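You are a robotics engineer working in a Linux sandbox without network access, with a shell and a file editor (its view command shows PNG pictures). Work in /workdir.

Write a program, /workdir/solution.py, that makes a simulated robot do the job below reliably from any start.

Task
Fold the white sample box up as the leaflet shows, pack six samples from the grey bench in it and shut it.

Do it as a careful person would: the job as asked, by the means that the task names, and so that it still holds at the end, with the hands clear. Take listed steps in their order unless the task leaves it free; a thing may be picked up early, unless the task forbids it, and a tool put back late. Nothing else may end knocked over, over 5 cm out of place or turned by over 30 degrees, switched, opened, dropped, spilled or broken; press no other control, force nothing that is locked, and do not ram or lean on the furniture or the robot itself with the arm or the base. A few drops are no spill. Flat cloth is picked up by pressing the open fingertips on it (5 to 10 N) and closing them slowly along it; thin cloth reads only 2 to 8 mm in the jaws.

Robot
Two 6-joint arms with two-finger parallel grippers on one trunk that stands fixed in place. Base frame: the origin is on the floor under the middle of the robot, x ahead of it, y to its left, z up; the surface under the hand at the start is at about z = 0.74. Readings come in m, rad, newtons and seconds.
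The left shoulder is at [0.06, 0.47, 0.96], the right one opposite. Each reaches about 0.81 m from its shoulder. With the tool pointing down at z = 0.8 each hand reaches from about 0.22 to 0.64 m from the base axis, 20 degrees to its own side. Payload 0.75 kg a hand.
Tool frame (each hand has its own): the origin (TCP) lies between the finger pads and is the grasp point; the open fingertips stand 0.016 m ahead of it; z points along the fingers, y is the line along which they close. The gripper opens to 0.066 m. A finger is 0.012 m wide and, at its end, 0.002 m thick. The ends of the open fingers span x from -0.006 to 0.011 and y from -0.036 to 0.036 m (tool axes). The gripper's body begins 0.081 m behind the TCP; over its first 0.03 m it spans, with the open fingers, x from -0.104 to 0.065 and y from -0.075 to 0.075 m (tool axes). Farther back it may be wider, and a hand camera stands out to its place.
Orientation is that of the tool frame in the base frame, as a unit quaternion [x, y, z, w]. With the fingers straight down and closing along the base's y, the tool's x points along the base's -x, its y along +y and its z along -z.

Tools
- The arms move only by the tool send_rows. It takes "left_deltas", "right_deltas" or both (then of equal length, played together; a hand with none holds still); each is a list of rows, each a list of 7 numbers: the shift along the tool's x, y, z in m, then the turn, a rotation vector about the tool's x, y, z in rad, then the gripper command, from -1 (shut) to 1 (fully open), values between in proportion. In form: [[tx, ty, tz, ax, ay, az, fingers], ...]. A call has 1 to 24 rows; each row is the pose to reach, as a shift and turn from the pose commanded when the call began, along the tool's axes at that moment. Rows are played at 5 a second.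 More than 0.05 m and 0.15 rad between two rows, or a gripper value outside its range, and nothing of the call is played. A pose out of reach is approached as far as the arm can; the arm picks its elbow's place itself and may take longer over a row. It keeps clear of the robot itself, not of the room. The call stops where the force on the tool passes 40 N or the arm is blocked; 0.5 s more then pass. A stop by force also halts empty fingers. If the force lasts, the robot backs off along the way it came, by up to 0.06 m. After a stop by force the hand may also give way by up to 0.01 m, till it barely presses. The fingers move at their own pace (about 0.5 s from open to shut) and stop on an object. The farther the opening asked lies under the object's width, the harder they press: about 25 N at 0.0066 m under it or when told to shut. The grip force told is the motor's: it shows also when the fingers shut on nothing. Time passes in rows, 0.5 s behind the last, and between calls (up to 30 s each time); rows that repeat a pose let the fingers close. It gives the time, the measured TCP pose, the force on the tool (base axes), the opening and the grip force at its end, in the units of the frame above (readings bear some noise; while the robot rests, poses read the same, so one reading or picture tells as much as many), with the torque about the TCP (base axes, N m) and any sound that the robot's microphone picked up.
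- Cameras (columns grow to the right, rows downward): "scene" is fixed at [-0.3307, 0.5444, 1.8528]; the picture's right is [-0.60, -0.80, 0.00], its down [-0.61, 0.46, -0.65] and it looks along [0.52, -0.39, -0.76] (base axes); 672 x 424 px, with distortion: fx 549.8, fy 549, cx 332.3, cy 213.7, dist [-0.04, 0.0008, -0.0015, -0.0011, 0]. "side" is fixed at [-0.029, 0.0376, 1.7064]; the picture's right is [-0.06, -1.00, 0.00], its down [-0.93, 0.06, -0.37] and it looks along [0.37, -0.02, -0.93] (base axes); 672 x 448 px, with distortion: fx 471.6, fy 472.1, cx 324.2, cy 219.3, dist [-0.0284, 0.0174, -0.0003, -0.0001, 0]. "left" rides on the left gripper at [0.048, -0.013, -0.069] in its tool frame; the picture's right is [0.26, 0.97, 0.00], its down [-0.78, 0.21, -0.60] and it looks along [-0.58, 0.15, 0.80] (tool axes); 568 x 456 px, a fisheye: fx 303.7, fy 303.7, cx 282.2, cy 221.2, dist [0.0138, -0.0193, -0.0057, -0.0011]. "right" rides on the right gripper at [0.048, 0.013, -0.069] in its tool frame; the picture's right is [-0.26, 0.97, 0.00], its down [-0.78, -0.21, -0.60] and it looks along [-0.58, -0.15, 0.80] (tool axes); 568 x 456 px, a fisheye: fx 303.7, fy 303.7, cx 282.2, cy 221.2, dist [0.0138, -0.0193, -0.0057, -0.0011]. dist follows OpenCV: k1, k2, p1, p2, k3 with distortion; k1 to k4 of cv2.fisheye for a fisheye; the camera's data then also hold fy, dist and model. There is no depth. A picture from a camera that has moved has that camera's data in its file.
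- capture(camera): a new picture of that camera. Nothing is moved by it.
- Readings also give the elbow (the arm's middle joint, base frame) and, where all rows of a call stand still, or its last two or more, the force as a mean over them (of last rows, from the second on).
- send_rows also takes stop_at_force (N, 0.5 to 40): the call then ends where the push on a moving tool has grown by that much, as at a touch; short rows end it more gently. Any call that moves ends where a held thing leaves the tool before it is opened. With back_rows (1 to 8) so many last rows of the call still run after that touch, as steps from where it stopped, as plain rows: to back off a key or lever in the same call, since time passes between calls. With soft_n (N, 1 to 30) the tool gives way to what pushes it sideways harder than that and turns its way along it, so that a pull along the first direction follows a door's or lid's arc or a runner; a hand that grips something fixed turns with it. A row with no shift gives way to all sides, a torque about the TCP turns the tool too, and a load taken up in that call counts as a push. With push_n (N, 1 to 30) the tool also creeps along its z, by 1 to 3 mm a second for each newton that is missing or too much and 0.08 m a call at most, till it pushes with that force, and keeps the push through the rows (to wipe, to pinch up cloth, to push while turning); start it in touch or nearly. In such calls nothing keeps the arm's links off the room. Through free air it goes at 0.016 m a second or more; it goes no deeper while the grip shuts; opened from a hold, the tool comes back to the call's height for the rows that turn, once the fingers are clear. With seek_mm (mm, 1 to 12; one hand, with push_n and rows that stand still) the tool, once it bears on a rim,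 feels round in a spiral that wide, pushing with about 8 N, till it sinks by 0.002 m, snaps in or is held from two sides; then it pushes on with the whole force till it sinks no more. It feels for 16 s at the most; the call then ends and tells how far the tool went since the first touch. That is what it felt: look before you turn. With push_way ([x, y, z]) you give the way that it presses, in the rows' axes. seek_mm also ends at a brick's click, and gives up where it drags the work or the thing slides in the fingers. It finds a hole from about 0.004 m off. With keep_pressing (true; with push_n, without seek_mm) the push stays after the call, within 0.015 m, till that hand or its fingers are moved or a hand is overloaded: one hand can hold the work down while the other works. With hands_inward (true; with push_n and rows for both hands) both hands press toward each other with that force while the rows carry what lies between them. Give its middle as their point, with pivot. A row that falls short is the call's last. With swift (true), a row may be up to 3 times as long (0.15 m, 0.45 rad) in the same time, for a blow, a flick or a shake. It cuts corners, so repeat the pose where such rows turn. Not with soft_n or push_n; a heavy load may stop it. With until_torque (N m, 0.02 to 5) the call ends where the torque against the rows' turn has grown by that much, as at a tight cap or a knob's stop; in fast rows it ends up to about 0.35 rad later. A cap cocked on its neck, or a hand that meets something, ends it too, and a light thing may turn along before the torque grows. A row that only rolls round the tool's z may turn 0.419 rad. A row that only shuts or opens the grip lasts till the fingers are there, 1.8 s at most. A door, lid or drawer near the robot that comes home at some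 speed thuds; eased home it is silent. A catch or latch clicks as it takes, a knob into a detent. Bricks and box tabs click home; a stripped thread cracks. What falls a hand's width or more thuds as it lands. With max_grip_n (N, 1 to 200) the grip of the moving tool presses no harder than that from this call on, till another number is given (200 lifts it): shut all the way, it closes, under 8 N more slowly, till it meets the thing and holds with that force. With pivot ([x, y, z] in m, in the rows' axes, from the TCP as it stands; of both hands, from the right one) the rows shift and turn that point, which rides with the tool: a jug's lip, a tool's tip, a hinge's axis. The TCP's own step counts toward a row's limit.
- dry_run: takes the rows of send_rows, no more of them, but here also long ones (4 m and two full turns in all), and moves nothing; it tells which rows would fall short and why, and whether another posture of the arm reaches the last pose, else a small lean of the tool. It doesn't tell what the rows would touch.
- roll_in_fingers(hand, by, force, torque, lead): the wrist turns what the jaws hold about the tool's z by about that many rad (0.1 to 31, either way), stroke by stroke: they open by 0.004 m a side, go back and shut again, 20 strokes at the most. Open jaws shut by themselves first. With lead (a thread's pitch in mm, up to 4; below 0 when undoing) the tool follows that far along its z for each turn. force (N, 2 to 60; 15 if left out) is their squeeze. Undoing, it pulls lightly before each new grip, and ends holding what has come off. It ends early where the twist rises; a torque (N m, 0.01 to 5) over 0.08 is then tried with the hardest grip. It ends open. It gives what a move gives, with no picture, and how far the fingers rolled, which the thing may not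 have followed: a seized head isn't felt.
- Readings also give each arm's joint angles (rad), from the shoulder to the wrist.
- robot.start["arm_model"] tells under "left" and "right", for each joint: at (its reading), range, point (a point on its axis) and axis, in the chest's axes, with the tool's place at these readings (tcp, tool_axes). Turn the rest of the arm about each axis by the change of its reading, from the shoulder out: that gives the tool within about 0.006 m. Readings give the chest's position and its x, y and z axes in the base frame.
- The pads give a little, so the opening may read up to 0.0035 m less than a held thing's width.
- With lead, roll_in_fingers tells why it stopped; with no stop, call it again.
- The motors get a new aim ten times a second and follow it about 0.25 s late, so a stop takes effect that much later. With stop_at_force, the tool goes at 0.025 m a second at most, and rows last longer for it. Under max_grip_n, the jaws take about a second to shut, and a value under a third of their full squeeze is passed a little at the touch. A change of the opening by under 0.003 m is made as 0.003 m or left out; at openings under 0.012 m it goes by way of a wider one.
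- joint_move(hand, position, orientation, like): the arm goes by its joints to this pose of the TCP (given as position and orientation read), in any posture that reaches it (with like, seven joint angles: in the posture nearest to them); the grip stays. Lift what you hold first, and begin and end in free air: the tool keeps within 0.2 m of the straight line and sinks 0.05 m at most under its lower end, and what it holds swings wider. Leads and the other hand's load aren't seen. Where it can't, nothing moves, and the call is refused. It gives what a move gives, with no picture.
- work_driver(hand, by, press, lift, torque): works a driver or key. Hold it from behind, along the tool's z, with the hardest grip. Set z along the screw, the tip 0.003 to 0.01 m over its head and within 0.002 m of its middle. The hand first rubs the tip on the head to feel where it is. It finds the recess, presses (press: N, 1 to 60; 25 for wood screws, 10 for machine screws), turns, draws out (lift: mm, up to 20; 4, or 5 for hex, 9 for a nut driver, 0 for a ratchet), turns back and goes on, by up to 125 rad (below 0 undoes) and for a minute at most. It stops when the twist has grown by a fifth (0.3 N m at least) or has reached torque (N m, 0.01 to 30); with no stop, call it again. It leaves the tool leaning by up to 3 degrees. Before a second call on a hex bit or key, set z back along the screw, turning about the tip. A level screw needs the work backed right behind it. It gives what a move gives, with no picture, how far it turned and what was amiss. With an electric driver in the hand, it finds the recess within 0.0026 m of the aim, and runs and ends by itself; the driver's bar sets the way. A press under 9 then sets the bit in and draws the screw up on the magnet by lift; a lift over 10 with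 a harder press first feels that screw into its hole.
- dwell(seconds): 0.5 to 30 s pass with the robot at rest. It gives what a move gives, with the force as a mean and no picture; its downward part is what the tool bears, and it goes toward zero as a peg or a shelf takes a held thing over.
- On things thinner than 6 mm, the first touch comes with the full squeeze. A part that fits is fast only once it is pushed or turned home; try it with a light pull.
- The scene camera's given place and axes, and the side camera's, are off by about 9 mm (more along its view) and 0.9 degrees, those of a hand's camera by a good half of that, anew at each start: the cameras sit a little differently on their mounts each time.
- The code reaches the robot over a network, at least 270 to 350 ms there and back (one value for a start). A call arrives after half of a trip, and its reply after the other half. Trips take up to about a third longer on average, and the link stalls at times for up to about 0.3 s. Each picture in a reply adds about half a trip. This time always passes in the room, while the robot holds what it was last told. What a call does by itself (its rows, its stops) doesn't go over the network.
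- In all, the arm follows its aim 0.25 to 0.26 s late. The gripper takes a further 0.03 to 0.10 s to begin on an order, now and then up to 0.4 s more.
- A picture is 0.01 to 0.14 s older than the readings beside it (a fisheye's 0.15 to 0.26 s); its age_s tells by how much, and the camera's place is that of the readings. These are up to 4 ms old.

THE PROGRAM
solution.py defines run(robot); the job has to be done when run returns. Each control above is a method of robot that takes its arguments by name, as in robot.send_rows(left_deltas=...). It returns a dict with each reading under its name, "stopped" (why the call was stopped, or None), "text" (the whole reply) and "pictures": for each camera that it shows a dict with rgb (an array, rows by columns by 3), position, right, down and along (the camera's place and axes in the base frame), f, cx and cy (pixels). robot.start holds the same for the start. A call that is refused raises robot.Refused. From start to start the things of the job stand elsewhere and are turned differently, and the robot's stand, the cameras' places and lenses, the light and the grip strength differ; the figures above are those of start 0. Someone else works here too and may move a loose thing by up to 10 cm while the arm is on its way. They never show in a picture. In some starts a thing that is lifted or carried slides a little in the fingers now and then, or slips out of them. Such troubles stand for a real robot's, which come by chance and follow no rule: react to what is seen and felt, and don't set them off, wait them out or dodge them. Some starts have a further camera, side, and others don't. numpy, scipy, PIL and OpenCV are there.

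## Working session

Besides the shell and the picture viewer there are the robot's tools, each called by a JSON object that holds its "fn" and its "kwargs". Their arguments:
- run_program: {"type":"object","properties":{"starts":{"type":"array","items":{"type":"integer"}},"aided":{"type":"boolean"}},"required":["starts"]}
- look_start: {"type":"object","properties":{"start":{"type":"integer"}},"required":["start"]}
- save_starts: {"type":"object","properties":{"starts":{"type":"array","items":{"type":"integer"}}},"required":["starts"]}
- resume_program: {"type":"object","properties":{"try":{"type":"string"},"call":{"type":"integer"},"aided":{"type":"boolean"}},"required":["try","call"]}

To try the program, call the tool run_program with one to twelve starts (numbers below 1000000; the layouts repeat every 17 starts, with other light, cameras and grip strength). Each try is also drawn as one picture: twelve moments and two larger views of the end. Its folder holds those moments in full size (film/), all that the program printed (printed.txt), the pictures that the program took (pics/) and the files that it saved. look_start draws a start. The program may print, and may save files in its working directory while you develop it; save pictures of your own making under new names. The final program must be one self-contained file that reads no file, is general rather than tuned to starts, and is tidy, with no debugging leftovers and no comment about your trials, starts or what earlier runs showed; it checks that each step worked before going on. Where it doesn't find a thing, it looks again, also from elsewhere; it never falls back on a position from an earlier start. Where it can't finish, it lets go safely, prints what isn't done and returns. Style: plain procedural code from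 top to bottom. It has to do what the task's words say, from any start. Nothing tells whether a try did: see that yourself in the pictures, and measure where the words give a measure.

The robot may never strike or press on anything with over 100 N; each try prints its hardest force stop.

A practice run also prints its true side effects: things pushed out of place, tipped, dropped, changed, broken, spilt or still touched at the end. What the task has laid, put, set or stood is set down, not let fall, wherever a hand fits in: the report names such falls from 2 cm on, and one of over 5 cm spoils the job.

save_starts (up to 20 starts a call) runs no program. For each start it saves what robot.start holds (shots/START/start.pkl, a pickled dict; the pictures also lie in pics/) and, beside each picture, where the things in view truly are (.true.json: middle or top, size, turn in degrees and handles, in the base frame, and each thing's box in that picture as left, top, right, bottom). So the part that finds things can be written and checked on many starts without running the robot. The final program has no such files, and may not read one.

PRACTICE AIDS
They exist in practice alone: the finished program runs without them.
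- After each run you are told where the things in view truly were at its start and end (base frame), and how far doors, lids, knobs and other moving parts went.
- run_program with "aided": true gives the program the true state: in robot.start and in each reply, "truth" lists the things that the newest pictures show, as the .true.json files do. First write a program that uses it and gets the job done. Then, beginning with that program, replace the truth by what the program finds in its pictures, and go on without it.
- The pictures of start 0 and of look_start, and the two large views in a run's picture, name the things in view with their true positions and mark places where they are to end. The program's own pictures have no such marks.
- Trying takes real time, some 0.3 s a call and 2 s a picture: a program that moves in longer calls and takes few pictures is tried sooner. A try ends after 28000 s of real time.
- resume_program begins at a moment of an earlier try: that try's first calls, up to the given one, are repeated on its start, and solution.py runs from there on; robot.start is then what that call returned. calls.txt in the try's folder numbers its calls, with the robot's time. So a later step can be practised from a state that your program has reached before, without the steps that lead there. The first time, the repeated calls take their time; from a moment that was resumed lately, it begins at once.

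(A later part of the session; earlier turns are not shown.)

View /workdir/tmp/a.png

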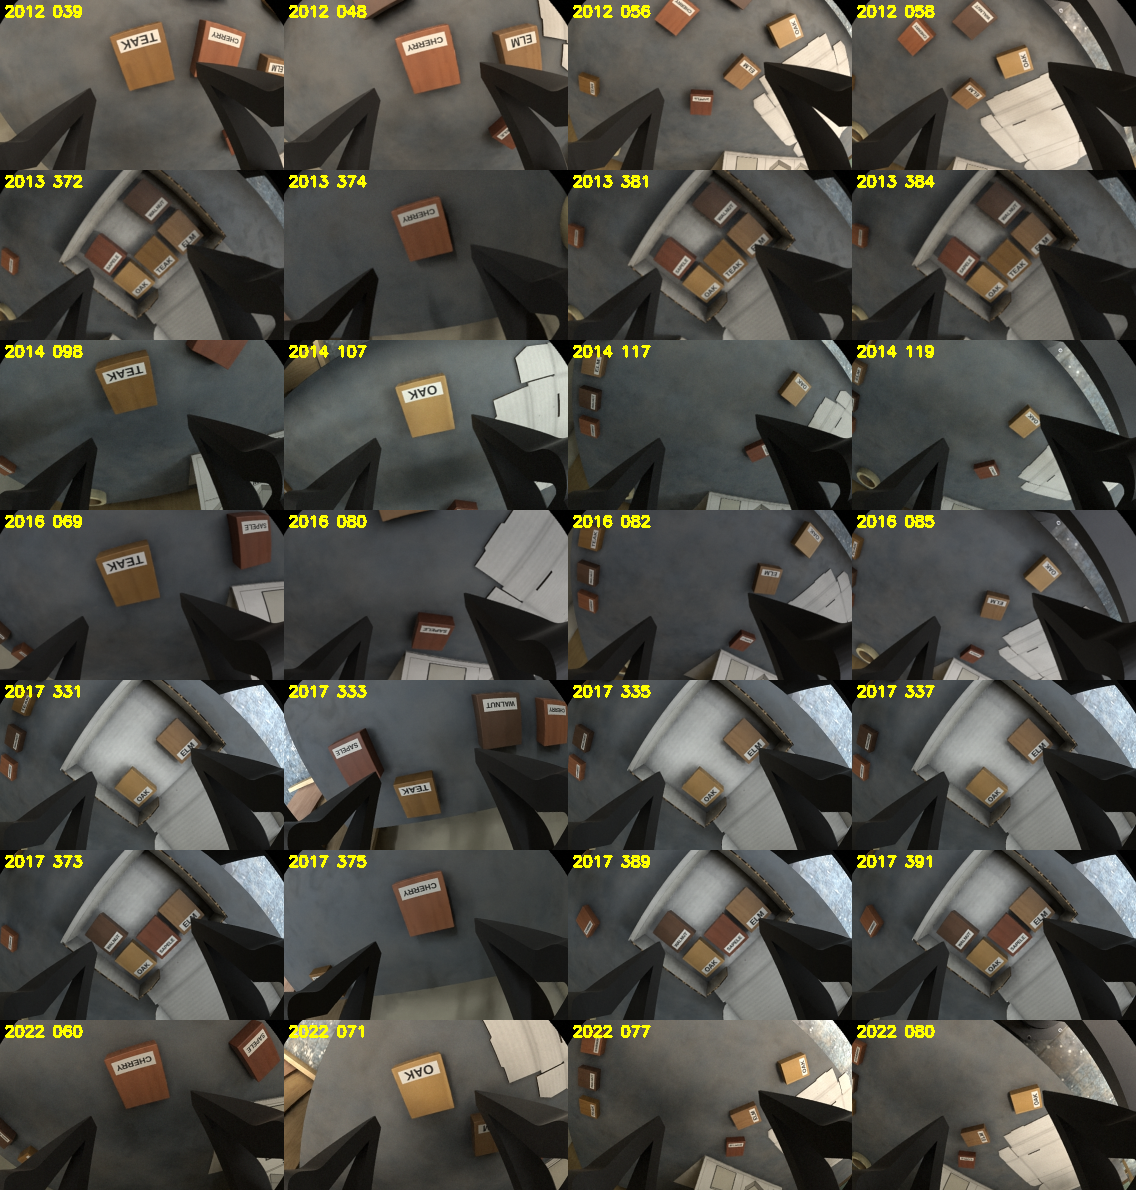

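```bash
cd /workdir && cmp solution.py good_087.py && echo "identical to tested build" && python3 -c "import ast;ast.parse(open('solution.py').read());print('parses')" && wc -l solution.py && grep -nE "\bopen\(|imread|imwrite|pickle|truth|np\.load|np\.save" solution.py || echo "no file access or aids"
```

```text
identical to tested build
parses
1854 solution.py
no file access or aids
```

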